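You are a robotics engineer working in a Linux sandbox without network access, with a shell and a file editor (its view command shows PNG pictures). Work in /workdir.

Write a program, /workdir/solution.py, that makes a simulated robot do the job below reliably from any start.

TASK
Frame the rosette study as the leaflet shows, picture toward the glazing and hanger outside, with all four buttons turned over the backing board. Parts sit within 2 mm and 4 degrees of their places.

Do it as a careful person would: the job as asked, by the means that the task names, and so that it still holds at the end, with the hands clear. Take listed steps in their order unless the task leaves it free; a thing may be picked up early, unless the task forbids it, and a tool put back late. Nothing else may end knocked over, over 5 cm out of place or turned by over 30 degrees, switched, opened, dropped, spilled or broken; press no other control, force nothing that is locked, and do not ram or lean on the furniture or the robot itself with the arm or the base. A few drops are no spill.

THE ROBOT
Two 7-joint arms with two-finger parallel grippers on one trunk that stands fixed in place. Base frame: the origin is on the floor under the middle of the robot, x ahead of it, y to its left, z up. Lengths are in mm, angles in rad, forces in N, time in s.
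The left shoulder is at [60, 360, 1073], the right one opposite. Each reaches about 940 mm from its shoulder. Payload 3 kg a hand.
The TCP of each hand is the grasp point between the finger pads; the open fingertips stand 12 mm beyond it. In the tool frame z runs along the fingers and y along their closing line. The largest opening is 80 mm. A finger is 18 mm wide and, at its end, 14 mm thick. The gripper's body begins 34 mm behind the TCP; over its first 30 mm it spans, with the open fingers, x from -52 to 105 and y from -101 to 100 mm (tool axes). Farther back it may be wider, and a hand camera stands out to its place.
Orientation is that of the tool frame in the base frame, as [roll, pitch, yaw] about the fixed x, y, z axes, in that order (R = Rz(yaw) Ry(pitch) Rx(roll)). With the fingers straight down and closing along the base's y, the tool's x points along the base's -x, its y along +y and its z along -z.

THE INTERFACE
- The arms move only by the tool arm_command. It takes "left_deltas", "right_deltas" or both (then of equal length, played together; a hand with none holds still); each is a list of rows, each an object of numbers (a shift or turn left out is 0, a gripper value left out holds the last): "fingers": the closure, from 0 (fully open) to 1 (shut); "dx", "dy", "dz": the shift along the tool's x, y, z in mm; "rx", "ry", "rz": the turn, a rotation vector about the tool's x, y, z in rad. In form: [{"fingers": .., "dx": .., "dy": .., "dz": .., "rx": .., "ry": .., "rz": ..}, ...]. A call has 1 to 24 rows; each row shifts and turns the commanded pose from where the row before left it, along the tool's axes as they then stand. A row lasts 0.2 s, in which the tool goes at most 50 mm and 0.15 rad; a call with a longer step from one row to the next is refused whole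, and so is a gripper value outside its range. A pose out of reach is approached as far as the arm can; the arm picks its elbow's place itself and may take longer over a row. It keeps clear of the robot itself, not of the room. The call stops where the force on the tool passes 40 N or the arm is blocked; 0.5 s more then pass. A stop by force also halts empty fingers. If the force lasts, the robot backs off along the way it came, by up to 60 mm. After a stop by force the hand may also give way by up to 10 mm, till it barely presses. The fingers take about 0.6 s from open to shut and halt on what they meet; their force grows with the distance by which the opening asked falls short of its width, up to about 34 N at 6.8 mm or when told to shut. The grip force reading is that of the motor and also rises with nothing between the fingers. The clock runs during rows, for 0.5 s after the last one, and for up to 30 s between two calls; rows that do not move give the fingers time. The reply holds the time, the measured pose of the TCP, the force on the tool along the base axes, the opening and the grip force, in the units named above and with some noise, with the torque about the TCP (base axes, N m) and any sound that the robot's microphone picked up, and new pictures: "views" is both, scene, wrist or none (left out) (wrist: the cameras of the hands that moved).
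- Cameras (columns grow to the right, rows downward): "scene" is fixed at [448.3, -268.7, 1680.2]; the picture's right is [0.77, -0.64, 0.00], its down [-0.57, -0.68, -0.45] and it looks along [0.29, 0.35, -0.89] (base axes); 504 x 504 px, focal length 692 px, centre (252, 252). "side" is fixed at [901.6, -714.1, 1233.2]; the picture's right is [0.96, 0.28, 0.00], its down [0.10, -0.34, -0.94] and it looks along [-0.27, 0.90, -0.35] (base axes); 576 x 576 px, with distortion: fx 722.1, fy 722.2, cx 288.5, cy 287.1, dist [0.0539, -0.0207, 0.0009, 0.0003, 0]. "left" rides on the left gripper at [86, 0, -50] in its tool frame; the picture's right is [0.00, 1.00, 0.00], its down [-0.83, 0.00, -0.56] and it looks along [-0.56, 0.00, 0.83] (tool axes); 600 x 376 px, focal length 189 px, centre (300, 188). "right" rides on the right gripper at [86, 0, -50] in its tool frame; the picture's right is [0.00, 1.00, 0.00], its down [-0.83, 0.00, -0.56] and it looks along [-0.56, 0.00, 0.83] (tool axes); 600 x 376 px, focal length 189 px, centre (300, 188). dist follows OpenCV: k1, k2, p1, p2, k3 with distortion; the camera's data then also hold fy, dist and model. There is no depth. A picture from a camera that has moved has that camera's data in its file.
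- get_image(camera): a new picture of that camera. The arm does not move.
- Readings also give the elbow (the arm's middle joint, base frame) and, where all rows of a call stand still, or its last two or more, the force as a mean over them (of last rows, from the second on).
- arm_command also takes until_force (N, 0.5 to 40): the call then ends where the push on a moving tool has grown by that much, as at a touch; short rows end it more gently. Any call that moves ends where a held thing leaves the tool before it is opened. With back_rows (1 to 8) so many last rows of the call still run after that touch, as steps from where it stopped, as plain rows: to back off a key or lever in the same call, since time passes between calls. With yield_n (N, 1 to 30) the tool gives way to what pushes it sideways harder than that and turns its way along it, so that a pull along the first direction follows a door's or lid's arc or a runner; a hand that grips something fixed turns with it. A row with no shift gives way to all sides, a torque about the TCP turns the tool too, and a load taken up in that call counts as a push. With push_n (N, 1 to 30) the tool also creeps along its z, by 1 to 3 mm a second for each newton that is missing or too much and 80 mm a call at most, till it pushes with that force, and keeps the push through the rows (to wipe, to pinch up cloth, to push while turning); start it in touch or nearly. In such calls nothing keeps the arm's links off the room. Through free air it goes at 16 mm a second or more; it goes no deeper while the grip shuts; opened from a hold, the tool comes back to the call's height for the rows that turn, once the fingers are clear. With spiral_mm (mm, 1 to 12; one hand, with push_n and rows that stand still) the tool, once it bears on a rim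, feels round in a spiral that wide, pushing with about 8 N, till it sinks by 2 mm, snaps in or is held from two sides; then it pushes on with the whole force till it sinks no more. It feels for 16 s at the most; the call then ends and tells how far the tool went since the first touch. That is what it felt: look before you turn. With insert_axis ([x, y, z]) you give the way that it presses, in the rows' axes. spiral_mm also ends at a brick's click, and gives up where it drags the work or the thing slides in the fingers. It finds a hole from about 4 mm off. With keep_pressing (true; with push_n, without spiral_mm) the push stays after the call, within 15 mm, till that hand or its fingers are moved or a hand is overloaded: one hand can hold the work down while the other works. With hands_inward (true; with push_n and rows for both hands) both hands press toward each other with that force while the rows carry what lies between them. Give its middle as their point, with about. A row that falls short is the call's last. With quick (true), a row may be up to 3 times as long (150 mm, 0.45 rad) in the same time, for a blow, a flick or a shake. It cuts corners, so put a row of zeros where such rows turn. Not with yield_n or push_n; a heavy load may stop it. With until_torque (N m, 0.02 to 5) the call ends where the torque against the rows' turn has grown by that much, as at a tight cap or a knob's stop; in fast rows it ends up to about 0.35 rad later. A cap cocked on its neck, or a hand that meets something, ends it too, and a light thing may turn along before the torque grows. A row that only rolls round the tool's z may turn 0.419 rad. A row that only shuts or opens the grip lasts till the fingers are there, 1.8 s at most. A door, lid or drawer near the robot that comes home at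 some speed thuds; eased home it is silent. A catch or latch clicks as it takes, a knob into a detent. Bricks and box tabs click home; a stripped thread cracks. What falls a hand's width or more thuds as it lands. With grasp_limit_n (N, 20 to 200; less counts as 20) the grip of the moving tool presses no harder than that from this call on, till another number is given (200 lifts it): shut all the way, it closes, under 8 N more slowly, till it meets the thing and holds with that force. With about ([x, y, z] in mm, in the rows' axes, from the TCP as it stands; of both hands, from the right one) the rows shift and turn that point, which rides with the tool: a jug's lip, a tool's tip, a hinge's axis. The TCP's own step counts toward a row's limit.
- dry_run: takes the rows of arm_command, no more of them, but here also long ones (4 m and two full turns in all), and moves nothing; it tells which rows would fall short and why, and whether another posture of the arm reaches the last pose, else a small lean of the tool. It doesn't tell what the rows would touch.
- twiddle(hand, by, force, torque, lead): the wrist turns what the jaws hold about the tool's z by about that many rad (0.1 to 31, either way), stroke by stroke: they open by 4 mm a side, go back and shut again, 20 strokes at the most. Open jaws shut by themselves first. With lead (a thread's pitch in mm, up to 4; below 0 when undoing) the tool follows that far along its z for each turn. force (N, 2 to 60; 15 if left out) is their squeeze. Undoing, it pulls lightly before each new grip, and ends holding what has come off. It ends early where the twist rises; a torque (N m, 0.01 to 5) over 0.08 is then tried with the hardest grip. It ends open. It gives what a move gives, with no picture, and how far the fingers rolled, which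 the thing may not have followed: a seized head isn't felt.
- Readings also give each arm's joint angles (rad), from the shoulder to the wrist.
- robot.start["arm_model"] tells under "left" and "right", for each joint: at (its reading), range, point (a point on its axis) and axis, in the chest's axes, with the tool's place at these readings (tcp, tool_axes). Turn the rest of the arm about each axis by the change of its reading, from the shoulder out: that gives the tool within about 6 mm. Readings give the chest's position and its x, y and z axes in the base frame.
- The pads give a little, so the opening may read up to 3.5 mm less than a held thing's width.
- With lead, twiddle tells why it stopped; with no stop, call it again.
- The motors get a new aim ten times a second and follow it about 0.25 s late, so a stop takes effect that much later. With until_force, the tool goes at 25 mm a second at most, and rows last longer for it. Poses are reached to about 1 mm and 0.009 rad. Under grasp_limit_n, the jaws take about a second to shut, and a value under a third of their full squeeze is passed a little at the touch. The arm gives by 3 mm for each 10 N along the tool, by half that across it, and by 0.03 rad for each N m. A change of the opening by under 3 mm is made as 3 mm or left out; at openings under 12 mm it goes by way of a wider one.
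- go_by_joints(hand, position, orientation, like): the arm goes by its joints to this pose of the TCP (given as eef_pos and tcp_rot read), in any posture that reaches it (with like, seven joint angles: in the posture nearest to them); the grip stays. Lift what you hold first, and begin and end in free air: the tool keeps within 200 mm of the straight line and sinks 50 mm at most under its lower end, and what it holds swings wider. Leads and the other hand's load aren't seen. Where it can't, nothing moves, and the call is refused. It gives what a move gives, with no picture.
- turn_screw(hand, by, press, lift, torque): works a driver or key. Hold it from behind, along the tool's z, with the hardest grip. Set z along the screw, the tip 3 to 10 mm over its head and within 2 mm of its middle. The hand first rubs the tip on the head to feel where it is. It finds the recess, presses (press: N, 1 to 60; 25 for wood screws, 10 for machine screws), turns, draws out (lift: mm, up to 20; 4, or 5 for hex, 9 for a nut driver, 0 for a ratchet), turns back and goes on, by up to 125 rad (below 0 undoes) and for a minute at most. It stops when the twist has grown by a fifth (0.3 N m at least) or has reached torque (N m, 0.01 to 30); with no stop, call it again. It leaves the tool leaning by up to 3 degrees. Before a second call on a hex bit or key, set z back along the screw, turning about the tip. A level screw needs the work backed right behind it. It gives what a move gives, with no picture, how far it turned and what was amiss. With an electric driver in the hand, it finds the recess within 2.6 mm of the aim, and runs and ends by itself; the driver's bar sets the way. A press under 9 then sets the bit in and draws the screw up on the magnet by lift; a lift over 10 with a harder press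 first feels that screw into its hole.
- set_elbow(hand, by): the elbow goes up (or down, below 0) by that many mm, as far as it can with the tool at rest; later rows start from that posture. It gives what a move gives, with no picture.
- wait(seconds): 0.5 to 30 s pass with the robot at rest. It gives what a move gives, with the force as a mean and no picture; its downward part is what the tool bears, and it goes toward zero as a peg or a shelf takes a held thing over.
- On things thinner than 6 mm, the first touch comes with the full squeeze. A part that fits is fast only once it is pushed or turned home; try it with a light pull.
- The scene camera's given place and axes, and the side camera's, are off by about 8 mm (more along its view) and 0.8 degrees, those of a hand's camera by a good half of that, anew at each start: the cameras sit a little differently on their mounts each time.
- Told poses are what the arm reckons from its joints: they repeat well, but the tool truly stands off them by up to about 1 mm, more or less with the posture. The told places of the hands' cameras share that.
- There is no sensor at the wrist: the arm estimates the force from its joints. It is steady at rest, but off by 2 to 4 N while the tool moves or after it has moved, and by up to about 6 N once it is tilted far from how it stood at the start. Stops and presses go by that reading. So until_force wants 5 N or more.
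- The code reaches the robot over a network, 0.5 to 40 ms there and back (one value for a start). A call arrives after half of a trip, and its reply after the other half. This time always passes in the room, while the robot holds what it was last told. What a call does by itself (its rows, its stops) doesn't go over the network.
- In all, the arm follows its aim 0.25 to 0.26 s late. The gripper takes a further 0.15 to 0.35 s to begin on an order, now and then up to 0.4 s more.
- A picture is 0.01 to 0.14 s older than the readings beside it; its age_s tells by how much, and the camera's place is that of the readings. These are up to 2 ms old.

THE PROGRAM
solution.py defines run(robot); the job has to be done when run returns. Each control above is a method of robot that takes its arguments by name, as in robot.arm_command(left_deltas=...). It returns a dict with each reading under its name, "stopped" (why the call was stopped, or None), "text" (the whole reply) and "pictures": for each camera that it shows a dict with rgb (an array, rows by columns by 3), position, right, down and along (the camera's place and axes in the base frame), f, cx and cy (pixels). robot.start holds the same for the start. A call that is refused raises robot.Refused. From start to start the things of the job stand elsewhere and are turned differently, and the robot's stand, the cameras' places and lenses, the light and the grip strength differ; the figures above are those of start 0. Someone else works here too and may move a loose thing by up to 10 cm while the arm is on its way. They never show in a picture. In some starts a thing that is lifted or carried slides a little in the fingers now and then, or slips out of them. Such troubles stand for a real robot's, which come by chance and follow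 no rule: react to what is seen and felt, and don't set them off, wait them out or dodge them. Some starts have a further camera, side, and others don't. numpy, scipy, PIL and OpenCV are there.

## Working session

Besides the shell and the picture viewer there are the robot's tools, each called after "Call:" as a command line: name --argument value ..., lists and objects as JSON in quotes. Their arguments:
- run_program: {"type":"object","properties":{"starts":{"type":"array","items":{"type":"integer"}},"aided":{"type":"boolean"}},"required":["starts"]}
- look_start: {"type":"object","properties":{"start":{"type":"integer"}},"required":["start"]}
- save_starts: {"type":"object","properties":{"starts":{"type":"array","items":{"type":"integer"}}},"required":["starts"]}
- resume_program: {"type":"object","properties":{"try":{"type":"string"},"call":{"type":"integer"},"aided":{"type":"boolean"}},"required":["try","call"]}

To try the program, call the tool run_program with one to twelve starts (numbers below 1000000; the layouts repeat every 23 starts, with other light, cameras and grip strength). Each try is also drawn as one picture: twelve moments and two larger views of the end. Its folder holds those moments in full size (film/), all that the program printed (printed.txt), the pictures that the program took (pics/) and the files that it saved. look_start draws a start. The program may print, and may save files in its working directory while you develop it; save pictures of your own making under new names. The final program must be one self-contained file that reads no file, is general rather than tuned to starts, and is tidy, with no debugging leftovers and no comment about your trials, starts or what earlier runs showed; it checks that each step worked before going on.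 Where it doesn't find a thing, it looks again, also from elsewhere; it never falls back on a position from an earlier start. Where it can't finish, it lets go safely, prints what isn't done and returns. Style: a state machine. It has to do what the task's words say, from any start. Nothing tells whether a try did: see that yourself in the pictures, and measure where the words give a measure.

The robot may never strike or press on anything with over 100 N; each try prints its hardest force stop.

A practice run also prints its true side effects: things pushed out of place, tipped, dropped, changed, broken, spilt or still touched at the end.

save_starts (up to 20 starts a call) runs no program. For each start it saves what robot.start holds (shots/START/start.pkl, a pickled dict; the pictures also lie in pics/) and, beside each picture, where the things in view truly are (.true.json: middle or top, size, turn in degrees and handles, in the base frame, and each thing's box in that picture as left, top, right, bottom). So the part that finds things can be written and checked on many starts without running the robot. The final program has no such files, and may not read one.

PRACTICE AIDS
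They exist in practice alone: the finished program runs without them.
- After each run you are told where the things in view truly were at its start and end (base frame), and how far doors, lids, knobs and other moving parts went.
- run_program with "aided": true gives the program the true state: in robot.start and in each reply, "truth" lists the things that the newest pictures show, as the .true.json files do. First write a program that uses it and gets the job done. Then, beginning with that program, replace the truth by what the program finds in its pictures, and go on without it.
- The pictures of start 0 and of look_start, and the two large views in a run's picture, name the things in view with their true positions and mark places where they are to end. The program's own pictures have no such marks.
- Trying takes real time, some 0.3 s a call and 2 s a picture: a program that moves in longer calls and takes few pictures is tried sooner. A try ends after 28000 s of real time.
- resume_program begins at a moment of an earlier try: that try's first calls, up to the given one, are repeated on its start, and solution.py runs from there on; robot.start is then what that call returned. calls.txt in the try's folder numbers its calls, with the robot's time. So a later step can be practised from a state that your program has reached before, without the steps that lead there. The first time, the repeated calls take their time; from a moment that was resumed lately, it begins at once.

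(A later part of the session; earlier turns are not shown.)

```bash
cd /workdir && cat src/g_job.py
```

```text
# ----------------------------------------------------------------------------------- state machine

MOST_TROUBLES, MOST_STEPS = 12, 160
SHEET_FOUND, SLIGHT_MARGIN, CLEAR_MARGIN = 0.4, 0.03, 0.1
EARLY_TOUCH, MOST_PROUD = 4.5, 2.3
REPLAN_DISTANCE = 12.0


class State(Enum):
    SURVEY = auto()
    CHOOSE = auto()
    CALIBRATE = auto()
    PICK = auto()
    CARRY = auto()
    STAND = auto()
    LOWER = auto()
    PRESS = auto()
    BUTTON = auto()
    DRAG = auto()
    INSPECT = auto()
    RECOVER = auto()
    SEEK = auto()
    TIP_UP = auto()
    SLIDE = auto()
    FINISH = auto()


class Job:
    """Each state has a method of its name, which does that step and gives the next state."""

    def __init__(self, robot):
        self.robot = robot
        self.arms = [Arm(robot, "right"), Arm(robot, "left")]
        self.scene = Scene()
        self.frame, self.rack, self.fallen = self.scene.frame, self.scene.rack, self.scene.fallen
        self.planner = Planner(self.scene, self.arms)
        self.plan = None
        self.homes = {}

    def run(self):
        state = State.SURVEY
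        for _ in range(MOST_STEPS):
            if state is State.FINISH or sum(self.planner.failures.values()) > MOST_TROUBLES:
                break
            try:
                state = getattr(self, state.name.lower())()
            except (Trouble, self.robot.Refused, np.linalg.LinAlgError) as trouble:
                print(f"{state.name.lower()}: {trouble}")
                self.planner.failures[repr(self.plan)] += 1
                state = State.RECOVER
        self.finish()

    # Looking and moving

    def view(self, camera):
        picture = self.robot.get_image(camera=camera)["pictures"][camera]
        mounting = next((arm.mounting for arm in self.arms if arm.side == camera), None)
        return View(camera, picture, mounting, sum((arm.blockers(camera) for arm in self.arms), NOTHING))

    def all_views(self):
        return [self.view(camera) for camera in ("scene", "left", "right")]

    def has_changed(self, thing, view):
        """Measure the thing; tells whether it or another has moved so far that the plan has to be made anew."""
        changed = self.scene.locate(thing, view) > REPLAN_DISTANCE
        for other in self.scene.things:
            if other is not thing and self.scene.is_gone(other, view):
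                before = other.pose
                self.scene.survey(other, self.all_views(), spot(before), SEARCH_RADIUS)
                changed |= apart(before, other.pose) > 2 * REPLAN_DISTANCE
        return changed

    def go(self, arm, goal):
        """Move a hand through free air, with the other one out of its way."""
        obstacles = self.scene.solid() + TABLE
        for other in self.arms:
            if other is not arm and apart(other.aim, other.parking) > 20:
                other.travel(other.parking, obstacles)
        if apart(arm.aim, goal) > 0.5:
            arm.travel(goal, obstacles)

    def overlook(self, arm, place, twist, aside=0):
        """Look at a place from above, with the wrist turned that far from its middle."""
        across, yaw = unit(np.cross([0, 0, 1], arm.shoulder - place)), arm.easy_yaw(place) + twist
        for lean, height in itertools.product((0, 12, 25, 38), (125, 170, 220)):
            pose = shift(*place) @ turn(*across * lean) @ turn(z=yaw) @ shift(0, aside, height) @ DOWN
            if arm.strain(pose) < 0.8 and (HAND + fingers(FULL_OPENING)).at(pose).gap(self.scene.solid()) > 35:
                self.go(arm, pose)
                return self.view(arm.side)
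        raise Trouble(f"the {arm.side} hand finds no place to look from")

    # States

    def survey(self):
        """Find the frame, the rack and the leaflet, if need be from several places."""
        for attempt in range(4):
            if attempt:
                for arm in self.arms:
                    arm.rise()
                arm = self.arms[attempt % 2]
                self.go(arm, arm.parking if attempt == 1 else shift(500, 100 * arm.outward, 1130) @ DOWN)
            views = self.all_views()
            middle = views[0].on_level(views[0].centre[None], TABLE_Z)[0]
            if all([self.scene.survey(thing, views, middle, 450) for thing in self.scene.things]):
                for view in views:
                    self.scene.table.add(view, self.scene.solid())
                return State.CHOOSE
        print("The frame, the rack and the leaflet couldn't all be found.")
        return State.FINISH

    def choose(self):
        """Plan the next step: a sheet, a button, room for either, or putting back what was moved."""
        planner, frame = self.planner, self.frame
        if self.fallen.pose is not None:
            plan = planner.rescue_plan()
        elif len(frame.sheets) < len(SHEETS):
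            plan = planner.first_plan(planner.sheet_plans, len(SHEETS) - len(frame.sheets), (self.rack, frame))
        elif frame.open_buttons():
            plan = planner.first_plan(planner.button_plans, len(frame.open_buttons()), (frame,))
        elif not (plan := next(planner.homing_plans(self.homes), None)):
            return State.INSPECT
        if not plan:
            raise Trouble("the next step is out of reach")
        self.plan, planner.working = plan, plan.arm
        if plan.arm.mounting is None:
            return State.CALIBRATE
        if isinstance(plan, SheetPlan):
            return State.CARRY if planner.held else State.PICK
        return {ButtonPlan: State.BUTTON, DragPlan: State.DRAG,
                RaisePlan: State.TIP_UP, SlidePlan: State.SLIDE}[type(plan)]

    def calibrate(self):
        """Learn how the hand's camera sits by looking at the frame from four sides."""
        arm, scene, frame = self.plan.arm, self.scene, self.frame
        arm.set_opening(FULL_OPENING)
        sightings, others = [], scene.solid(frame)
        for twist, aside in ((110, 40), (40, -40), (-35, 40), (-110, -40)):
            view = self.overlook(arm, spot(frame.pose), twist * arm.outward, aside)
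            score, pose = scene.sighting(frame, view)
            if score > FOUND:
                sightings.append((score, view, pose))
                frame.pose = frame.levelled(pose)
        if len(sightings) < 3:
            raise Trouble(f"the {frame.name} isn't in sight")
        _, views, poses = zip(*sightings)
        mounting, pose = camera_mounting(frame, views, poses, others)
        if any(agreement(frame, view, pose, others) < score - 0.15 for score, view, _ in sightings):
            raise Trouble("the views of the frame don't agree")
        arm.mounting, frame.pose = mounting, pose
        for thing in (self.rack, scene.leaflet):
            scene.survey(thing, views, spot(thing.pose), SEARCH_RADIUS)
        for view in views:
            scene.table.add(view, scene.solid())
        return State.CHOOSE

    def pick(self):
        """Take the sheet by its top edge and lift it out of the rack."""
        arm, sheet, grip, rack = self.plan.arm, self.plan.sheet, self.plan.grip, self.rack
        place = rack.sheets[sheet]
        self.go(arm, rack.pose @ place @ shift(0, 50, 45) @ grip)
        arm.set_opening(PICK_OPENING)
        view = self.view(arm.side)
        if self.has_changed(rack, view):
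            return State.CHOOSE
        del rack.sheets[sheet]
        centred, shifted = rack.guesses(sheet, [0]), rack.guesses(sheet, place[0, 3] + np.arange(-15, 16, 3))
        share, pose, _ = find_sheet(sheet, view, centred, shifted, rack.body().at(rack.pose), CLEAR_MARGIN)
        if share < SHEET_FOUND:
            raise Trouble(f"the {sheet.name} doesn't show in its slot")
        arm.follow([pose @ shift(y=30) @ grip, pose @ grip])
        arm.trim()
        self.lift(self.plan)
        return State.CARRY

    def lift(self, plan):
        """Grip the sheet that is between the fingers and draw it up along itself."""
        arm = plan.arm
        arm.grasp(plan.sheet.thickness, plan.sheet.name)
        self.planner.held, self.fallen.pose, arm.load = plan, None, plan.sheet.solid().at(inverse(plan.hold()))
        arm.follow([arm.aim @ inverse(plan.grip) @ shift(y=55) @ plan.grip])

    def carry(self):
        plan = self.plan
        self.go(plan.arm, plan.standing(self.frame) @ shift(y=50) @ plan.hold())
        return State.CHOOSE if self.has_changed(self.frame, self.view(plan.arm.side)) else State.STAND

    def stand(self):
        """Stand the sheet in the rebate and let it lean on one finger; grip it anew while its foot is astray."""
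        plan, arm, frame = self.plan, self.plan.arm, self.frame
        aside, height = plan.aside, frame.depth() + 14
        for _ in range(6):
            standing = plan.standing(frame)
            arm.follow([standing @ shift(aside, height) @ plan.grip], GENTLE)
            arm.trim()
            short = arm.touch(standing @ shift(aside, -1) @ plan.grip)
            arm.set_opening(12)
            arm.follow([standing @ plan.grip], GENTLE)
            arm.set_opening(45, FULL_OPENING)
            corners = self.stray_foot(SLIGHT_MARGIN if short > EARLY_TOUCH else CLEAR_MARGIN)
            if corners is None:
                self.planner.held, arm.load = None, NOTHING
                return State.LOWER
            standing = plan.askew(frame, corners)
            arm.follow([standing @ plan.grip], GENTLE)
            arm.set_opening(45, 15)
            arm.grasp(plan.sheet.thickness, plan.sheet.name)
            along = corners[:, 0].mean()
            aside, height = -along - np.clip(along, -2, 2), 3 - min(0.0, *corners[:, 2])
            arm.follow([standing @ shift(y=height) @ plan.grip], GENTLE)
        raise Trouble(f"the {plan.sheet.name} won't stand in the rebate")

    def stray_foot(self, margin):
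        """The corners of the leaning sheet's foot, in the wall's axes, if one is on the rim or off the ledge."""
        plan, frame, sheet = self.plan, self.frame, self.plan.sheet
        view = self.view(plan.arm.side)
        self.scene.locate(frame, view, sheet.solid().grown(3).at(plan.standing(frame, OPEN_LEAN)))
        share, pose, rides = find_sheet(sheet, view, *plan.leanings(frame), frame.placed().grown(-1), margin)
        if share < SHEET_FOUND:
            raise Trouble(f"the {sheet.name} doesn't lean on the finger")
        corners = apply(inverse(plan.wall(frame)) @ pose, grid((-SHEET_X, SHEET_X), [-SHEET_Y], [sheet.thickness / 2]))
        off_ledge = not frame.sheets and corners[:, 1].min() < 1 - LEDGE
        return corners if rides or off_ledge else None

    def lower(self):
        """Let the sheet down like a lid, and draw the finger out from under its edge."""
        arm, wall = self.plan.arm, self.plan.wall(self.frame)
        arm.follow(self.plan.lowering(self.frame, 12), GENTLE)
        arm.follow([shift(*-10 * wall[:3, 1]) @ arm.aim], CREEP / 2)
        arm.follow([shift(z=30) @ arm.aim])
        return State.PRESS

    def press(self):
        """See that the sheet is in the frame, and feel that both of its ends lie flat."""
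        plan, arm, frame = self.plan, self.plan.arm, self.frame
        self.go(arm, shift(z=90) @ plan.pressings(frame)[0])
        arm.set_opening(PRESS_OPENING)
        view = self.view(arm.side)
        with frame.supposed_with(plan.sheet):
            self.scene.locate(frame, view)
            if not frame.shows_top_sheet(view):
                raise Trouble(f"the {plan.sheet.name} doesn't show in the frame")
        for pressing in plan.pressings(frame):
            over = shift(z=frame.depth() + 5) @ pressing
            arm.follow([over])
            proud = arm.feel(pressing, DOWN[:3, 2], MOST_PROUD)
            arm.follow([over])
            if proud > MOST_PROUD:
                raise Trouble(f"the {plan.sheet.name} doesn't lie flat")
        frame.sheets.append(plan.sheet)
        frame.way_round = plan.way_round()
        arm.follow([shift(z=40) @ arm.aim])
        return State.CHOOSE

    def take_hold(self, arm, thing, handle):
        """Look at the thing from over its handle and grip that; tells whether the plan still stood."""
        self.go(arm, thing.pose @ handle @ shift(z=-90))
        arm.set_opening(thing.handle_width + HANDLE_PLAY)
        if self.has_changed(thing, self.view(arm.side)):
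            return False
        arm.follow([thing.pose @ handle @ shift(z=-30), thing.pose @ handle])
        arm.trim()
        arm.grasp(thing.handle_width, f"{thing.name}'s handle")
        return True

    def let_go(self, arm, thing):
        """Let go of a handle and look at the thing again; gives the pose at which it was held, in its axes."""
        held = arm.pose
        arm.set_opening(thing.handle_width + HANDLE_PLAY)
        arm.aim = arm.pose
        arm.follow([held @ shift(z=-90)])
        self.scene.locate(thing, self.view(arm.side))
        held = inverse(thing.pose) @ held
        if thing is self.frame:
            index = np.argmin([length(spot(button) - spot(held)) for button in BUTTONS])
            thing.turned[index] = 45 + wrap(heading((inverse(BUTTONS[index]) @ held)[:, 0]) - 45, 180)

    def button(self):
        """Twist a button by its fin, pressing down so that the frame doesn't turn with it."""
        plan, arm, frame = self.plan, self.plan.arm, self.frame
        if self.take_hold(arm, frame, frame.pinch(plan.index, plan.side, frame.turned[plan.index])):
            sweep = plan.sweep(frame, 13)
            arm.follow([shift(z=-4) @ pose for pose in sweep] + sweep[-1:], GENTLE)
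            frame.turned[plan.index] = BUTTON_TURN
            self.let_go(arm, frame)
        return State.CHOOSE

    def drag(self):
        """Slide the rack or the frame over the table."""
        plan, thing = self.plan, self.plan.thing
        if self.take_hold(plan.arm, thing, plan.handle):
            self.homes.setdefault(thing, thing.pose)
            plan.arm.follow([plan.goal @ plan.handle], GENTLE)
            thing.pose = plan.goal
            self.let_go(plan.arm, thing)
        return State.CHOOSE

    def inspect(self):
        """See that the backing board is in the frame, with each button over it."""
        frame = self.frame
        view = self.overlook(self.plan.arm, spot(frame.pose), 0)
        self.scene.locate(frame, view)
        if not frame.shows_top_sheet(view):
            raise Trouble(f"the {BACKING.name} doesn't show in the frame")
        return State.CHOOSE if frame.read_buttons(view) else State.FINISH

    def recover(self):
        """Let go of a handle, lift the hands clear, and go on to look for a missing sheet or at everything."""
        plan, held, fallen = self.plan, self.planner.held, self.fallen
        if held and not held.arm.holds(held.sheet.thickness):
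            plan, self.planner.held, held.arm.load = held, None, NOTHING
        missing = len(self.frame.sheets) + len(self.rack.sheets) + bool(self.planner.held) < len(SHEETS)
        if missing and fallen.pose is None:
            fallen.sheet = plan.sheet
            fallen.pose = fallen.levelled(plan.arm.pose @ inverse(plan.grip) @ turn(z=plan.upturned))
        for arm in self.arms:
            arm.withdraw()
        return State.SEEK if missing else State.SURVEY

    def seek(self):
        """Look for the missing sheet from more and more places; it may have dropped into its slot or the frame."""
        arm, scene, fallen, sheet = self.plan.arm, self.scene, self.fallen, self.fallen.sheet
        others, views = scene.solid(fallen).grown(-1), []
        places = self.rack.pose @ sheet.racked(), *self.planner.places_of(sheet).values()
        for twist, height in ((70, 30), (-70, 30), (0, 90), (110, 150)):
            self.overlook(arm, spot(fallen.levelled(fallen.pose)) + [0, 0, height + 30], twist * arm.outward)
            arm.set_opening(FULL_OPENING)
            views.append(self.view(arm.side))
            guesses = *places, *fallen_poses(sheet, views, fallen.pose)
            fits = [fit_sheet(sheet, views, guess, others) for guess in guesses]
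            share, pose = best_of((share * scene.is_vacant(pose), pose) for share, pose in fits)
            if len(views) > 1 and share > FOUND:
                break
        else:
            raise Trouble(f"the {sheet.name} isn't to be found")
        squarest = max(views, key=lambda view: abs(spot(inverse(pose) @ view.pose)[2]))
        fallen.pose = sheet.oriented(squarest, pose, fallen.pose)
        for thing in (self.frame, self.rack):
            if length(spot(thing.pose) - spot(pose)) < 180:
                with suppress(Trouble):
                    scene.locate(thing, max(views, key=lambda view: view.shows(thing.placed().corners()).sum()))
        return self.sort_out(arm, sheet)

    def sort_out(self, arm, sheet):
        """The state to go on with, now that the missing sheet has been found."""
        fallen, frame = self.fallen, self.frame
        for twin in fallen.twins():
            if self.rack.take_back(sheet, twin):
                fallen.pose = None
            for way_round, lying in self.planner.places_of(sheet).items():
                if apart(twin, lying, lever=50) < 16 and twin[2, 3] < lying[2, 3] + frame.depth() / 3:
                    fallen.pose = None
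                    self.plan = min((SheetPlan(arm, sheet, grip, way_round) for grip in sheet_grips()),
                                    key=lambda plan: effort(arm, plan.pressings(frame), 0, frame, self.scene))
                    return State.PRESS
        return State.CHOOSE

    def tip_up(self):
        """Raise the fallen sheet on one finger, and grip it."""
        plan, arm = self.plan, self.plan.arm
        beside, *raising = plan.raising(self.scene, 14)
        self.go(arm, beside @ shift(z=-50))
        arm.set_opening(FULL_OPENING)
        arm.follow([beside @ shift(z=-28)])
        early = max(0.0, arm.feel(beside, beside[:3, 2], leeway=3))
        arm.follow([pose @ shift(z=-up) for pose, up in zip(raising, np.linspace(early, 0, len(raising)))], GENTLE)
        arm.set_opening(45, 15)
        self.lift(plan.then)
        return State.CHOOSE

    def slide(self):
        """Slide the fallen sheet over the rebate under light pressure, so that it drops in."""
        arm, (on, over) = self.plan.arm, self.plan.stroke()
        self.planner.failures[repr(self.plan)] += 1
        self.go(arm, shift(z=50) @ on)
        arm.set_opening(PRESS_OPENING)
        arm.follow([shift(z=8) @ on])
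        arm.feel(shift(z=-6) @ on, DOWN[:3, 2], leeway=10)
        arm.wipe(shift(z=arm.aim[2, 3] - on[2, 3]) @ over)
        arm.follow([shift(z=40) @ arm.aim])
        return State.SEEK

    def finish(self):
        """Put down what is held, take the hands away, and tell what isn't done."""
        if held := self.planner.held:
            with suppress(Trouble, self.robot.Refused):
                self.go(held.arm, self.rack.pose @ held.sheet.racked() @ shift(y=40) @ held.grip)
            held.arm.touch(shift(z=TABLE_Z - held.arm.aim[2, 3]) @ held.arm.aim)
            held.arm.load = NOTHING
        for arm in self.arms:
            arm.withdraw()
        for sheet in SHEETS[len(self.frame.sheets):]:
            print(f"Not done: the {sheet.name} isn't in the frame.")
        if self.frame.open_buttons():
            print(f"Not done: {len(self.frame.open_buttons())} of the buttons aren't turned.")
        for thing, home in self.homes.items():
            if is_astray(thing, home):
                print(f"Not done: the {thing.name} isn't back in its place.")


def run(robot):
    Job(robot).run()
```

```bash
cd /workdir && cat src/d_arm.py src/f_plans.py
```

```text
# -------------------------------------------------------------------------------------------- arms

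DOWN = turn(y=180)
FULL_OPENING, PRESS_OPENING, PICK_OPENING, HANDLE_PLAY = 80.0, 60.0, 20.0, 14.0
FINGERTIP, UPPER_ARM, FOREARM = 12.4, 327.0, 393.0
ELBOW_UP = [0.0, -0.8, 0.0, 2.5, 0.0, 1.4, -0.8]
HAND = Boxes.of((-24, 24, -101, 101, -60, -34), (-34, 34, -103, 103, -110, -60), (-52, 0, -22, 22, -100, -36),
                (0, 100, -20, 20, -100, -42), (100, 118, -20, 20, -90, -52),
                (-75, 75, -75, 75, -165, -110), (-55, 55, -55, 55, -300, -165))
PALM = Boxes.of((-20, 20, -101, 101, -60, -36))
JAW_SWEEP = Boxes.of((-9, 9, -40, 40, -8, 12))
FAST, STEADY, GENTLE, CREEP = 200.0, 70.0, 30.0, 10.0
ROW_TIME, ROW_TURN, MOST_ROWS = 0.2, 8.0, 24
TOUCH_FORCE, TOUCH_DEPTH = 6.0, 3.0
CLEARANCE, MOST_LAG = 20.0, 10.0


class Trouble(Exception):
    """A step didn't work."""


def fingers(opening):
    spans = []
    for side in (-1, 1):
        face = side * opening / 2
        spans += [(-9, 9, face, face + side * 14, -8, 12), (-10, 10, face + side * 3, face + side * 20, -20, -8),
                  (-10, 10, face + side * 3, face + side * 27, -36, -20)]
    return Boxes.of(*spans)


def row(before, after):
    step = inverse(before) @ after
    return dict(zip(("dx", "dy", "dz", "rx", "ry", "rz"), [*spot(step).tolist(), *np.radians(turn_of(step)).tolist()]))


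def rows_along(poses):
    return [row(before, after) for before, after in zip(poses, poses[1:])]


def straight(start, end, stride):
    """Poses along the straight way, at most one row apart."""
    way, swing = spot(end) - spot(start), turn_of(inverse(start) @ end)
    count = int(max(length(way) / stride, length(swing) / ROW_TURN) - 1e-6) + 1
    return [shift(*way * share) @ start @ turn(*swing * share) for share in np.arange(1, count + 1) / count]


class Arm:
    """One arm, with the pose that it was last told (aim) and the true mounting of its camera."""

    def __init__(self, robot, side):
        self.robot, self.side, self.reply = robot, side, robot.start
        self.shoulder = np.add(robot.start["chest position"], robot.start["arm_model"][side]["point"][0])
        self.outward = np.sign(self.shoulder[1])
        self.parking = shift(*self.shoulder + [290, 170 * self.outward, 70]) @ turn(z=-50 * self.outward) @ DOWN
        self.aim = self.pose
        self.mounting = None
        self.load = NOTHING

    @property
    def pose(self):
        pose = shift(*self.reply[f"{self.side}_eef_pos"])
        pose[:3, :3] = Rotation.from_euler("xyz", self.reply[f"{self.side}_tcp_rot"]).as_matrix()
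        return pose

    @property
    def opening(self):
        return self.reply[f"{self.side}_opening"]

    def blockers(self, camera):
        if camera == self.side:
            return (fingers(self.opening).grown(1.5) + PALM).at(self.pose)
        elbow, wrist = np.array(self.reply[f"{self.side}_elbow"]), apply(self.pose, [0, 0, -210])
        return ((fingers(self.opening) + HAND).at(self.pose)
                + Boxes.beam(self.shoulder, elbow, 75) + Boxes.beam(elbow, wrist, 75))

    def easy_yaw(self, place):
        """The hand's yaw over this place with the wrist in the middle of its range."""
        return heading(place - self.shoulder) - 45 * self.outward

    def posture(self, pose):
        """A pose as place, lean about x and y, and the yaw by which the wrist gets there."""
        lean = unit(np.cross([0, 0, -1], pose[:3, 2])) * np.degrees(np.arccos(np.clip(-pose[2, 2], -1, 1)))
        middle = self.easy_yaw(spot(pose))
        return np.array([*spot(pose), *lean[:2], middle + wrap(heading(-(turn(*-lean) @ pose)[:, 0]) - middle)])

    def strain(self, pose):
        """0 for an easy pose, and 1 where the arm is nearly stretched or folded, or the wrist nearly at its end."""
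        flange = apply(pose, [0, 0, -207]) - self.shoulder
        along = flange @ pose[:3, 2]
        across = length(flange - along * pose[:3, 2]) - 88
        stretch = np.hypot(along, across)
        at_wrist = np.arccos(min(1.0, (stretch ** 2 + FOREARM ** 2 - UPPER_ARM ** 2) / (2 * stretch * FOREARM)))
        bend = np.degrees(np.arctan2(across, along) - at_wrist)
        twist = abs(self.posture(pose)[5] - self.easy_yaw(spot(pose)))
        return max(0.0, (stretch - 605) / 94, (290 - stretch) / 90, (38 - bend) / 42, (twist - 100) / 52)

    def reaches(self, poses):
        poses = [poses[i] for i in np.unique(np.linspace(0, len(poses) - 1, MOST_ROWS).round().astype(int))]
        rows = rows_along([self.aim] + poses)
        return "every row is in reach" in self.robot.dry_run(**{f"{self.side}_deltas": rows})["text"]

    def play(self, rows, **options):
        """Gives why the rows ended early, or None."""
        for first in range(0, len(rows), MOST_ROWS):
            self.reply = self.robot.arm_command(**{f"{self.side}_deltas": rows[first:first + MOST_ROWS]}, **options)
            if self.reply["stopped"] or "out of reach" in self.reply["text"]:
                self.aim = self.pose
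                return self.reply["stopped"] or "out of reach"
        return None

    def follow(self, poses, speed=STEADY):
        way = [self.aim]
        for pose in poses:
            way += straight(way[-1], pose, speed * ROW_TIME)
        self.aim = way[-1]
        why = self.play(rows_along(way) + [{}])
        if not why and apart(self.aim, self.pose) > MOST_LAG:
            why = self.play([{}] * 8)
        if why or apart(self.aim, self.pose) > MOST_LAG:
            self.aim = self.pose
            raise Trouble(why or f"the {self.side} hand fell short")

    def trim(self):
        """Make up for what friction has left the tool short of its aim."""
        for _ in range(2):
            if apart(self.aim, self.pose) > 0.7:
                self.play([row(self.pose, self.aim), {}])

    def touch(self, goal):
        """Creep toward the goal until the tool meets something; gives how far it stays short."""
        start = self.aim
        way = [start] + straight(start, goal, CREEP * ROW_TIME)
        stopped = self.play(rows_along(way), until_force=TOUCH_FORCE)
        back = unit(spot(start) - spot(goal))
        short = (spot(self.pose) - spot(goal)) @ back
        self.aim = shift(*back * short) @ goal if stopped else goal
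        return short

    def feel(self, pose, way, leeway):
        """How far before this pose the tool meets something; a touch sooner than the leeway is tried again."""
        for _ in range(3):
            early = self.touch(shift(*TOUCH_DEPTH * way) @ pose) - TOUCH_DEPTH
            if early < leeway:
                break
        return early

    def wipe(self, goal):
        """Creep to the goal while pressing lightly on what the fingertips touch."""
        self.play(rows_along([self.aim] + straight(self.aim, goal, CREEP * ROW_TIME)), push_n=TOUCH_FORCE)
        self.aim = self.pose

    def set_opening(self, *openings):
        self.play([{"fingers": 1 - opening / FULL_OPENING} for opening in openings])

    def holds(self, width):
        return max(0.5, width - 3.5) < self.opening < width + 2

    def grasp(self, width, what):
        self.set_opening(0)
        if not self.holds(width):
            raise Trouble(f"the fingers shut to {self.opening} mm, which isn't the {what}")

    def withdraw(self):
        """Let go of anything but a load, and back away from the table as far as the arm reaches."""
        if self.load is NOTHING and self.opening < PICK_OPENING:
            self.set_opening(self.opening + HANDLE_PLAY)
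        if self.pose[2, 3] < TABLE_Z + 190:
            with suppress(Trouble):
                self.follow([self.pose @ shift(z=-60)])

    def rise(self):
        """Go up over all things on the table, and in toward the shoulder if the arm is stretched."""
        out = (spot(self.aim) - self.shoulder)[:2]
        back = unit(out) * (np.clip(length(out), 380, 600) - length(out))
        up = max(0.0, self.parking[2, 3] - self.aim[2, 3])
        self.follow([shift(*back / 4, up / 2) @ self.aim, shift(*back, up) @ self.aim], FAST)

    def is_wound_up(self):
        return abs(self.reply[f"{self.side}_joint angles"][2]) > 1.8

    def unwind(self):
        """Go to the parking place by the joints, into the posture with the elbow up."""
        with suppress(Trouble):
            self.rise()
        if self.pose[2, 3] < self.parking[2, 3] - 130:
            raise Trouble(f"the {self.side} hand can't rise")
        angles = Rotation.from_matrix(self.parking[:3, :3]).as_euler("xyz")
        self.reply = self.robot.go_by_joints(hand=self.side, position=spot(self.parking).tolist(),
                                             orientation=angles.tolist(), like=ELBOW_UP)
        self.aim = self.pose if self.reply["stopped"] else self.parking

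    def routes(self, goal):
        """Ways to the goal, the lower first: straight or raised, turning on the way or last, or drawn inward."""
        start, end = self.posture(self.aim), self.posture(goal)
        corners = [[start, end]]
        detours = itertools.product((0, 20, 45, 90, 150, 230), (0, 25, 70, 160))
        for lift, back in sorted(detours, key=lambda detour: detour[0] + 1.5 * detour[1]):
            vias = np.array([start, end])
            vias[:, :2] += back * unit(self.shoulder[:2] - vias[:, :2])
            vias[:, 2] = max(vias[:, 2].max(), vias[:, 2].min() + lift)
            corners += [[start, *vias, end], [start, vias[0], np.r_[vias[1, :3], start[3:]], vias[1], end]]
        for points in corners:
            postures = []
                count = int(max(length((b - a)[:3]) / (FAST * ROW_TIME), length((b - a)[3:]) / (0.95 * ROW_TURN))) + 1
                postures += list(np.linspace(a, b, count + 1)[1:])
            yield [shift(*p[:3]) @ turn(p[3], p[4]) @ turn(z=p[5]) @ DOWN for p in postures]

    def free_route(self, goal, obstacles):
        body = HAND + fingers(self.opening) + self.load
        margin = min(body.at(end).gap(obstacles, CLEARANCE) for end in (self.aim, goal)) - 2
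        strain = max(self.strain(self.aim), self.strain(goal), 0.9) + 0.1
        for route in self.routes(goal):
            if all(body.at(pose).gap(obstacles, CLEARANCE) > margin and self.strain(pose) < strain for pose in route):
                if self.reaches(route):
                    return route
        return None

    def travel(self, goal, obstacles):
        """Go through free air, by way of a better posture if need be."""
        route = None if self.is_wound_up() else self.free_route(goal, obstacles)
        if not route:
            self.unwind()
            route = self.free_route(goal, obstacles)
        if not route:
            raise Trouble(f"the {self.side} hand has no free way")
        self.follow(route, FAST)


# ------------------------------------------------------------------------------------------- plans

GRIP_ASIDE, GRIP_DEPTH = 42.0, 8.0
STAND_LEAN, OPEN_LEAN, FOOT_GAP = 20.0, 42.5, 1.2
SPLAY = OPEN_LEAN - STAND_LEAN
BITES = ((30, 20), (25, 12), (20, 7), (10, 3), (3, -0.5))
LEAST_GAP, MOST_ASTRAY = 6.0, 28.0


def sheet_grips():
    """Poses of the tool on a sheet's top edge, clear of the buttons, with the camera toward the sheet's middle."""
    return [shift(side * GRIP_ASIDE, SHEET_Y - GRIP_DEPTH) @ turn(x=90) @ turn(z=90 - 90 * side) @ turn(y=tilt)
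            for tilt in (0, -15, 15, -30) for side in (1, -1)]


def tip_reach(direction):
    """How far the fingertips stand out from the TCP in a direction given in the tool's axes."""
    return FINGERTIP * abs(direction[2]) + 8 * abs(direction[0])


def tipped(sheet, pose, lean):
    """The pose of a sheet that is tipped about its foot to that lean."""
    foot = shift(0, -SHEET_Y, sheet.thickness / 2)
    return pose @ foot @ turn(x=lean - lean_of(pose)) @ inverse(foot)


def propping(sheet, pose, grip, splay, overlap):
    """The open hand's pose when the sheet's top edge leans on a finger, at that angle and that far over its tip."""
    edge = pose @ shift(0, SHEET_Y, sheet.thickness / 2) @ turn(x=-splay)
    return edge @ shift(0, tip_reach(grip[1]) - overlap - grip[1, 3], -FULL_OPENING / 2) @ grip


def is_astray(thing, home):
    return apart(thing.pose, home, lever=60) > MOST_ASTRAY


def effort(arm, poses, opening, target, scene):
    """How awkward it is to work on the target in these poses; infinite where it can't be done."""
    strain = max(arm.strain(pose) for pose in poses)
    if strain >= 1:
        return np.inf
    others, own, body = scene.solid(target), target.placed() + TABLE, HAND + fingers(opening)
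    gap = min(body.at(pose).gap(others, 30) for pose in poses)
    if min(gap - 3, *(HAND.at(pose).gap(own, 30) for pose in poses)) < LEAST_GAP:
        return np.inf
    return strain ** 2 + (1 - gap / 30) ** 2 * 2


@dataclass
class SheetPlan:
    """The arm takes the sheet with the grip, and hinges it on the frame's long side at 0 or 180 degrees.

    A sheet that had fallen may be upturned by 180 degrees, and be held aside from the grip till it stands.
    """
    arm: Arm
    sheet: Sheet
    grip: np.ndarray
    hinge: int
    upturned: int = 0
    aside: float = 0.0

    def hold(self):
        return shift(x=self.aside) @ self.grip

    def way_round(self):
        return (self.hinge + self.upturned) % 360

    def cost(self, scene):
        if STUDY in scene.frame.sheets and self.way_round() != scene.frame.way_round:
            return np.inf
        cost = abs(self.grip[1, 0])
        if self.sheet in scene.rack.sheets:
            pick = scene.rack.pose @ scene.rack.sheets[self.sheet] @ self.grip
            cost += effort(self.arm, [pick], PICK_OPENING, scene.rack, scene)
        if cost < np.inf:
            frame = scene.frame
            poses = [self.standing(frame) @ self.grip, *self.lowering(frame, 3), *self.pressings(frame)]
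            cost += effort(self.arm, poses, FULL_OPENING, frame, scene)
        return cost

    def wall(self, frame):
        """Axes at the foot of the rebate's wall; the sheet is to lie toward -y."""
        below = sum(sheet.thickness for sheet in SHEETS[:SHEETS.index(self.sheet)])
        return frame.pose @ turn(z=self.hinge) @ shift(0, REBATE_Y, below - REBATE_DEPTH)

    def standing(self, frame, lean=STAND_LEAN, gap=FOOT_GAP):
        """The sheet's pose when it stands at the wall."""
        thickness = self.sheet.thickness
        foot = shift(y=-gap - thickness * np.cos(np.radians(lean)))
        return self.wall(frame) @ foot @ turn(x=90 + lean) @ shift(0, SHEET_Y, -thickness / 2)

    def askew(self, frame, corners):
        """Its standing pose, but as far from the wall and as askew as these corners of its foot."""
        wall = self.wall(frame)
        foot = shift(y=corners[:, 1].mean()) @ turn(z=heading(corners[1] - corners[0]))
        return wall @ foot @ inverse(wall) @ self.standing(frame, gap=-self.sheet.thickness)

    def leanings(self, frame):
        """Poses in which the sheet may lean on the open finger: those in the rebate, and those with an end on the rim.

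        While the frame is empty, the other end may then have sunk through its window.
        """
        wall = self.wall(frame)
        seated, riding = [np.eye(4), shift(y=-6)] + [shift(y=-3) @ turn(z=yaw) for yaw in (-2, 0, 2)], []
        for side, x, sunk in itertools.product((-1, 1), range(3, 24, 3), (0, FRAME_HEIGHT - REBATE_DEPTH)):
            if not sunk or (x > LEDGE and not frame.sheets):
                roll = np.degrees((frame.depth() + 1.2 * sunk - 0.4) / (2 * SHEET_X))
                riding.append(shift(side * (x - SHEET_X), -2, -sunk) @ turn(y=-side * roll) @ shift(side * SHEET_X))
        return [[wall @ foot @ inverse(wall) @ self.standing(frame, OPEN_LEAN + more, gap=0.5)
                 for foot in feet for more in (-3, 0, 3)] for feet in (seated, riding)]

    def lying(self, frame):
        return self.standing(frame, 90, REBATE_Y - SHEET_Y)

    def lowering(self, frame, count):
        """The open hand's poses as one finger lets the sheet's top edge down, till its tip is just over the rim."""
        depth = frame.pose[2, 3] - self.wall(frame)[2, 3]
        flat = np.degrees(np.arccos((depth + 11.4) / (2 * SHEET_Y)))
        return [propping(self.sheet, self.standing(frame, lean, gap), self.grip, lean - tilt, overlap)
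                for lean, tilt, gap, overlap in np.linspace((45, STAND_LEAN, 0.5, 11), (flat, 10, -0.5, 7), count)]

    def pressings(self, frame):
        """The hand's poses when both fingertips touch the lying sheet, at one end and at the other."""
        wall, height = self.wall(frame), self.sheet.thickness + tip_reach(self.grip[1])
        hand = turn(x=90) @ shift(*-spot(self.grip)) @ self.grip
        return [wall @ shift(side * self.grip[0, 3], -REBATE_Y, height) @ hand for side in (1, -1)]


@dataclass
class RaisePlan:
    """One finger tips the fallen sheet up to that lean, where it can be gripped for the plan that follows.

    The bite is the finger's tilt and its overlap with the sheet's edge at the start.
    """
    arm: Arm
    then: SheetPlan
    bite: tuple
    lean: float

    def cost(self, scene):
        start, *rest = self.raising(scene, 4)
        strain = max(map(self.arm.strain, (start @ shift(z=-50), *rest)))
        around, body = scene.solid(scene.fallen) + TABLE, HAND.grown(LEAST_GAP) + fingers(FULL_OPENING)
        if strain >= 1 or any(body.at(shift(z=3) @ pose).gap(around, 2) < 1.5 for pose in (start, *rest)):
            return np.inf
        if min(body.at(start).gap(scene.fallen.placed(), 1), JAW_SWEEP.at(rest[-1]).gap(around, 1)) < 0:
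            return np.inf
        with scene.fallen.supposed_at(None):
            later = min(self.then.cost(scene), 4)
        lid = self.lid(scene.fallen.pose)
        behind = apply(lid, grid((-SHEET_X, 0, SHEET_X), [-SHEET_Y - 10], [0]))
        return (strain ** 2 + later + BITES.index(self.bite) ** 2 / 8 + abs(self.then.hold()[0, 3]) / 60
                + lean_of(lid) / 90 + 3 * np.mean(~scene.table.bare(behind)))

    def flip(self, pose):
        return turn(y=0 if pose[2, 2] < 0 else 180)

    def lid(self, pose):
        """The sheet's pose with y toward the edge to be raised and z downward."""
        return pose @ turn(z=self.then.upturned) @ self.flip(pose)

    def lids(self, scene, count):
        """The sheet's poses on its way up, while its foot sinks onto what is under it."""
        lid = self.lid(scene.fallen.pose)
        foot = apply(lid, [0, -SHEET_Y, 0])
        rest = min(scene.fallen.beds, key=lambda ends: length(ends.mean(0) - foot))
        along = unit(rest[1] - rest[0])
        swing = np.degrees(np.cross(lid[:3, 0], along * np.sign(along @ lid[:3, 0])))
        leans = np.linspace(lean_of(lid), min(self.lean, lean_of(lid) - 8), count)
        return [tipped(self.then.sheet, shift(*foot + share * (rest.mean(0) - foot)) @ turn(*share * swing)
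                       @ shift(*-foot) @ lid, lean)
                for share, lean in zip(np.linspace(0, 2, count).clip(max=1), leans)]

    def raising(self, scene, count):
        """The open hand's poses, from just beside the sheet's edge till the sheet leans on the finger."""
        lids, (tilt, overlap) = self.lids(scene, count), self.bite
        grip = self.flip(scene.fallen.pose) @ self.then.hold()
        stages = np.linspace((max(SPLAY, lean_of(lids[0]) - tilt), overlap), (SPLAY, 16), count)
        poses = [propping(self.then.sheet, lid, grip, *stage) for lid, stage in zip(lids, stages)]
        return [poses[0] @ shift(y=4 * np.sign(poses[0][:, 1] @ lids[0][:, 1]))] + poses


@dataclass
class SlidePlan:
    """Both fingertips press on a sheet that has fallen onto the frame, and slide it over the rebate."""
    arm: Arm
    yaw: int = field(repr=False)
    start: np.ndarray = field(repr=False)
    goal: np.ndarray = field(repr=False)

    def cost(self, scene):
        way = apart(self.start, self.goal)
        if way > 60 or scene.fallen.placed().corners()[:, 2].min() < self.goal[2, 3] - 5:
            return np.inf
        with scene.fallen.supposed_at(None):
            return 1.2 + way / 30 + effort(self.arm, self.stroke(), PRESS_OPENING, scene.frame, scene)

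    def stroke(self):
        """The hand's poses on the sheet, as it lies and once it is over its place."""
        on = self.start @ turn(z=self.yaw) @ shift(z=-FINGERTIP - 1)
        over = shift(*spot(self.goal)[:2]) @ turn(z=heading(self.goal[:, 0]) - heading(self.start[:, 0]))
        return on, over @ shift(*-spot(self.start)[:2]) @ on


@dataclass
class ButtonPlan:
    arm: Arm
    index: int
    side: int

    def cost(self, scene):
        return effort(self.arm, self.sweep(scene.frame, 5), HANDLE_PLAY, scene.frame, scene)

    def sweep(self, frame, count):
        angles = np.linspace(frame.turned[self.index], BUTTON_TURN + 0.7, count)
        return [frame.pose @ frame.pinch(self.index, self.side, angle) for angle in angles]


@dataclass
class DragPlan:
    """The arm holds the thing by the handle and slides it to the goal."""
    arm: Arm
    thing: Thing
    handle: np.ndarray
    goal: np.ndarray = field(repr=False)

    def cost(self, scene):
        opening = self.thing.handle_width + HANDLE_PLAY
        way = unit(apply(inverse(self.thing.pose), spot(self.goal)))
        cost = abs(np.cross(way, spot(self.handle))[2]) / 100
        for pose in (self.thing.pose, self.goal):
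            with self.thing.supposed_at(pose):
                cost += effort(self.arm, [pose @ self.handle], opening, self.thing, scene)
        return cost


class Planner:
    """Finds the easiest way to do the next step."""

    def __init__(self, scene, arms):
        self.scene, self.arms = scene, arms
        self.working = self.held = None
        self.failures = Counter()

    def cost(self, plan):
        return plan.cost(self.scene) + 0.4 * (plan.arm is not self.working) + 0.3 * self.failures[repr(plan)] ** 2

    def best(self, plans):
        cost, plan = min(((self.cost(plan), plan) for plan in plans), key=lambda pair: pair[0], default=(np.inf, None))
        return plan if cost < np.inf else None

    def sheet_plan(self, sheet, way_round):
        if self.held and self.held.sheet is sheet:
            return self.best([replace(self.held, hinge=(way_round + self.held.upturned) % 360)])
        return self.best(SheetPlan(arm, sheet, grip, way_round) for arm in self.arms for grip in sheet_grips())

    def sheet_plans(self):
        """Plans for as many of the next sheets as can be done, all the same way round."""
        def rank(plans):
            return -len(plans), sum(self.cost(plan) + 0.2 * (plan.way_round() != frame.way_round) for plan in plans)

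        frame = self.scene.frame
        choices = ((self.sheet_plan(sheet, way) for sheet in SHEETS[len(frame.sheets):]) for way in (0, 180))
        return min((list(itertools.takewhile(bool, plans)) for plans in choices), key=rank)

    def places_of(self, sheet):
        """The poses in which the sheet may lie in the frame, by the way round."""
        frame = self.scene.frame
        ways = [frame.way_round] if STUDY in frame.sheets else [0, 180]
        return {way: SheetPlan(self.working, sheet, np.eye(4), way).lying(frame) for way in ways}

    def rescue_plan(self):
        """A way to get the fallen sheet back into the fingers, or into the frame from where it is."""
        fallen, sheet = self.scene.fallen, self.scene.fallen.sheet
        long_edges = apply(fallen.pose, rectangle(SHEET_X, SHEET_Y, 0)[1::2])
        fallen.beds = [self.scene.resting_line(*edge) for edge in long_edges]
        choices = itertools.product(self.arms, sheet_grips(), (0, 180), (0, 180), (-1, -0.5, 0, 0.4))
        thens = [SheetPlan(arm, sheet, grip, hinge, upturned, share * grip[0, 3])
                 for arm, grip, hinge, upturned, share in choices]
        raises = [RaisePlan(then.arm, then, bite, lean) for then in thens for bite in BITES for lean in (OPEN_LEAN, 55)]
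        slides = [SlidePlan(arm, yaw, start, goal) for arm in self.arms for yaw in range(0, 360, 90)
                  for start in fallen.twins() for goal in self.places_of(sheet).values()]
        return self.best(raises + slides)

    def button_plans(self):
        """Plans for those of the open buttons that can be reached."""
        plans = (self.best(ButtonPlan(arm, index, side) for arm in self.arms for side in (0, 180))
                 for index in self.scene.frame.open_buttons())
        return sorted(filter(None, plans), key=self.cost)

    def drag_plan(self, thing, goal):
        others = self.scene.solid(thing)
        least = min(thing.placed().gap(others, 15), 15) - 3
        if any(thing.solid().at(pose).gap(others, 15) < least for pose in straight(thing.pose, goal, 25)):
            return None
        return self.best(DragPlan(arm, thing, handle, goal)
                         for arm in self.arms if arm.load is NOTHING for handle in thing.handles())

    def homing_plans(self, homes):
        """Slides that take things back to where they stood, or nearly."""
        for thing, home in homes.items():
            if is_astray(thing, home):
                goals = [home, *straight(home, thing.pose, MOST_ASTRAY / 3)[:2]]
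                yield from filter(None, (self.drag_plan(thing, goal) for goal in goals))

    def free_places(self, thing):
        """Poses on the bare table to which the thing could be slid, the nearest first, each with its distance."""
        footprint = grid(*(np.linspace(-half, half, 9) for half in thing.half_size), [0])
        middle = (abs(footprint[:, :2]) < 0.6 * np.array(thing.half_size)).all(1)
        for distance, direction in itertools.product(range(20, 161, 20), range(0, 360, 15)):
            pose = shift(*turn(z=direction)[:3, 0] * distance) @ thing.pose
            bare = self.scene.table.bare(apply(pose, footprint))
            if bare[middle].all():
                yield distance + 200 * np.mean(~bare), pose

    def first_plan(self, plans_of, wanted, things):
        """The first of plans_of or, with none, a slide of one of the things that frees most of those wanted."""
        if plans := plans_of():
            return plans[0]
        places = [(far, thing, pose) for thing in things for far, pose in self.free_places(thing)]
        chosen, lowest = None, np.inf
        for far, thing, pose in sorted(places, key=lambda place: place[0]):
            if far > lowest:
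                break
            with thing.supposed_at(pose):
                plans = plans_of()
                total = far + 300 * (wanted - len(plans)) + 60 * max(map(self.cost, plans), default=np.inf)
            if total < lowest and (drag := self.drag_plan(thing, pose)):
                chosen, lowest = drag, total
        return chosen
```

```bash
cd /workdir && sed -n 25,75p runs/039_start2032/calls.txt | cut -c1-220; echo; sed -n 1,90p runs/039_start2034/calls.txt | cut -c1-200; ls *.py
```

```text
25 61.4 s arm_command
26 62.3 s arm_command
27 63.9 s arm_command
28 65.0 s arm_command
29 67.3 s arm_command
30 67.3 s get_image
31 67.7 s dry_run
32 70.3 s arm_command
33 71.5 s arm_command
34 71.5 s get_image
35 75.7 s arm_command
36 76.6 s arm_command
37 77.6 s arm_command
38 78.7 s arm_command
39 80.1 s arm_command
40 81.3 s arm_command
41 83.0 s arm_command
42 83.1 s dry_run
43 84.6 s arm_command
44 84.6 s get_image
45 86.2 s arm_command
46 86.2 s get_image
47 87.2 s dry_run
48 91.7 s arm_command
49 91.8 s get_image
50 92.5 s arm_command
51 92.5 s get_image
52 94.3 s dry_run
53 97.0 s arm_command
54 97.0 s get_image
55 97.8 s arm_command
56 97.8 s get_image
57 100.5 s dry_run
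58 104.2 s arm_command
59 104.3 s get_image
60 105.0 s arm_command
61 105.1 s get_image
62 108.8 s dry_run
63 110.7 s arm_command
64 110.7 s get_image
65 111.5 s arm_command
66 111.5 s get_image
67 112.5 s dry_run
68 117.0 s arm_command
69 117.0 s get_image
70 117.8 s arm_command
71 117.8 s get_image
72 119.6 s dry_run
73 122.4 s arm_command
74 122.4 s get_image
75 123.2 s arm_command

1 0.1 s get_image
2 0.1 s get_image
3 0.2 s get_image
4 15.6 s arm_command
5 15.6 s dry_run
6 19.7 s arm_command
7 19.7 s dry_run
8 22.1 s arm_command
9 22.1 s get_image
10 22.3 s dry_run
11 25.1 s arm_command
12 25.1 s get_image
13 25.3 s dry_run
14 28.1 s arm_command
15 28.1 s get_image
16 28.3 s dry_run
17 31.1 s arm_command
18 31.1 s get_image
19 36.4 s dry_run
20 41.8 s arm_command
21 44.3 s arm_command
22 45.7 s arm_command
23 45.7 s get_image
24 49.8 s arm_command
25 50.7 s arm_command
26 51.7 s arm_command
27 52.6 s arm_command
28 53.8 s arm_command
29 54.9 s arm_command
30 56.7 s arm_command
31 56.7 s dry_run
32 58.2 s arm_command
33 58.3 s get_image
34 60.0 s arm_command
35 60.1 s get_image
36 61.1 s dry_run
37 65.6 s arm_command
38 65.6 s get_image
39 66.4 s arm_command
40 66.4 s get_image
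41 68.2 s dry_run
42 71.0 s arm_command
43 71.0 s get_image
44 71.8 s arm_command
45 71.8 s get_image
46 74.4 s dry_run
47 78.2 s arm_command
48 78.2 s get_image
49 79.0 s arm_command
50 79.0 s get_image
51 82.6 s dry_run
52 84.5 s arm_command
53 84.5 s get_image
54 85.3 s arm_command
55 85.3 s get_image
56 86.3 s dry_run
57 90.8 s arm_command
58 90.9 s get_image
59 91.6 s arm_command
60 91.7 s get_image
61 93.6 s dry_run
62 96.3 s arm_command
63 96.4 s get_image
64 97.1 s arm_command
65 97.2 s get_image
66 99.8 s dry_run
67 103.6 s arm_command
68 103.6 s get_image
69 104.4 s arm_command
70 104.4 s get_image
71 107.8 s dry_run
72 109.8 s arm_command
73 109.8 s get_image
74 110.6 s arm_command
75 110.6 s get_image
76 111.5 s dry_run
77 116.1 s arm_command
78 116.1 s get_image
79 116.9 s arm_command
80 116.9 s get_image
81 118.8 s dry_run
82 121.5 s arm_command
83 121.5 s get_image
84 122.3 s arm_command
85 122.3 s get_image
86 125.0 s dry_run
87 128.7 s arm_command
88 128.7 s get_image
89 129.5 s arm_command
90 129.5 s get_image
b1.py
b10.py
b2.py
b3.py
b4.py
b5.py
b6.py
b7.py
b8.py
b9.py
c1.py
chk.py
dbg.py
dev.py
devsol.py
drop.py
e1.py
e2.py
e3.py
ed.py
ex.py
f1.py
f2.py
f3.py
first.py
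g1.py
l1.py
l2.py
l3.py
l4.py
l5.py
l6.py
m2.py
m3.py
m4.py
m5.py
meas.py
mkset.py
mont.py
moved.py
p1.py
p2.py
p3.py
prog.py
r1.py
s1.py
s2.py
sm.py
solution.py
t.py
t1.py
t2.py
t3.py
t4.py
truth.py
unused.py
```

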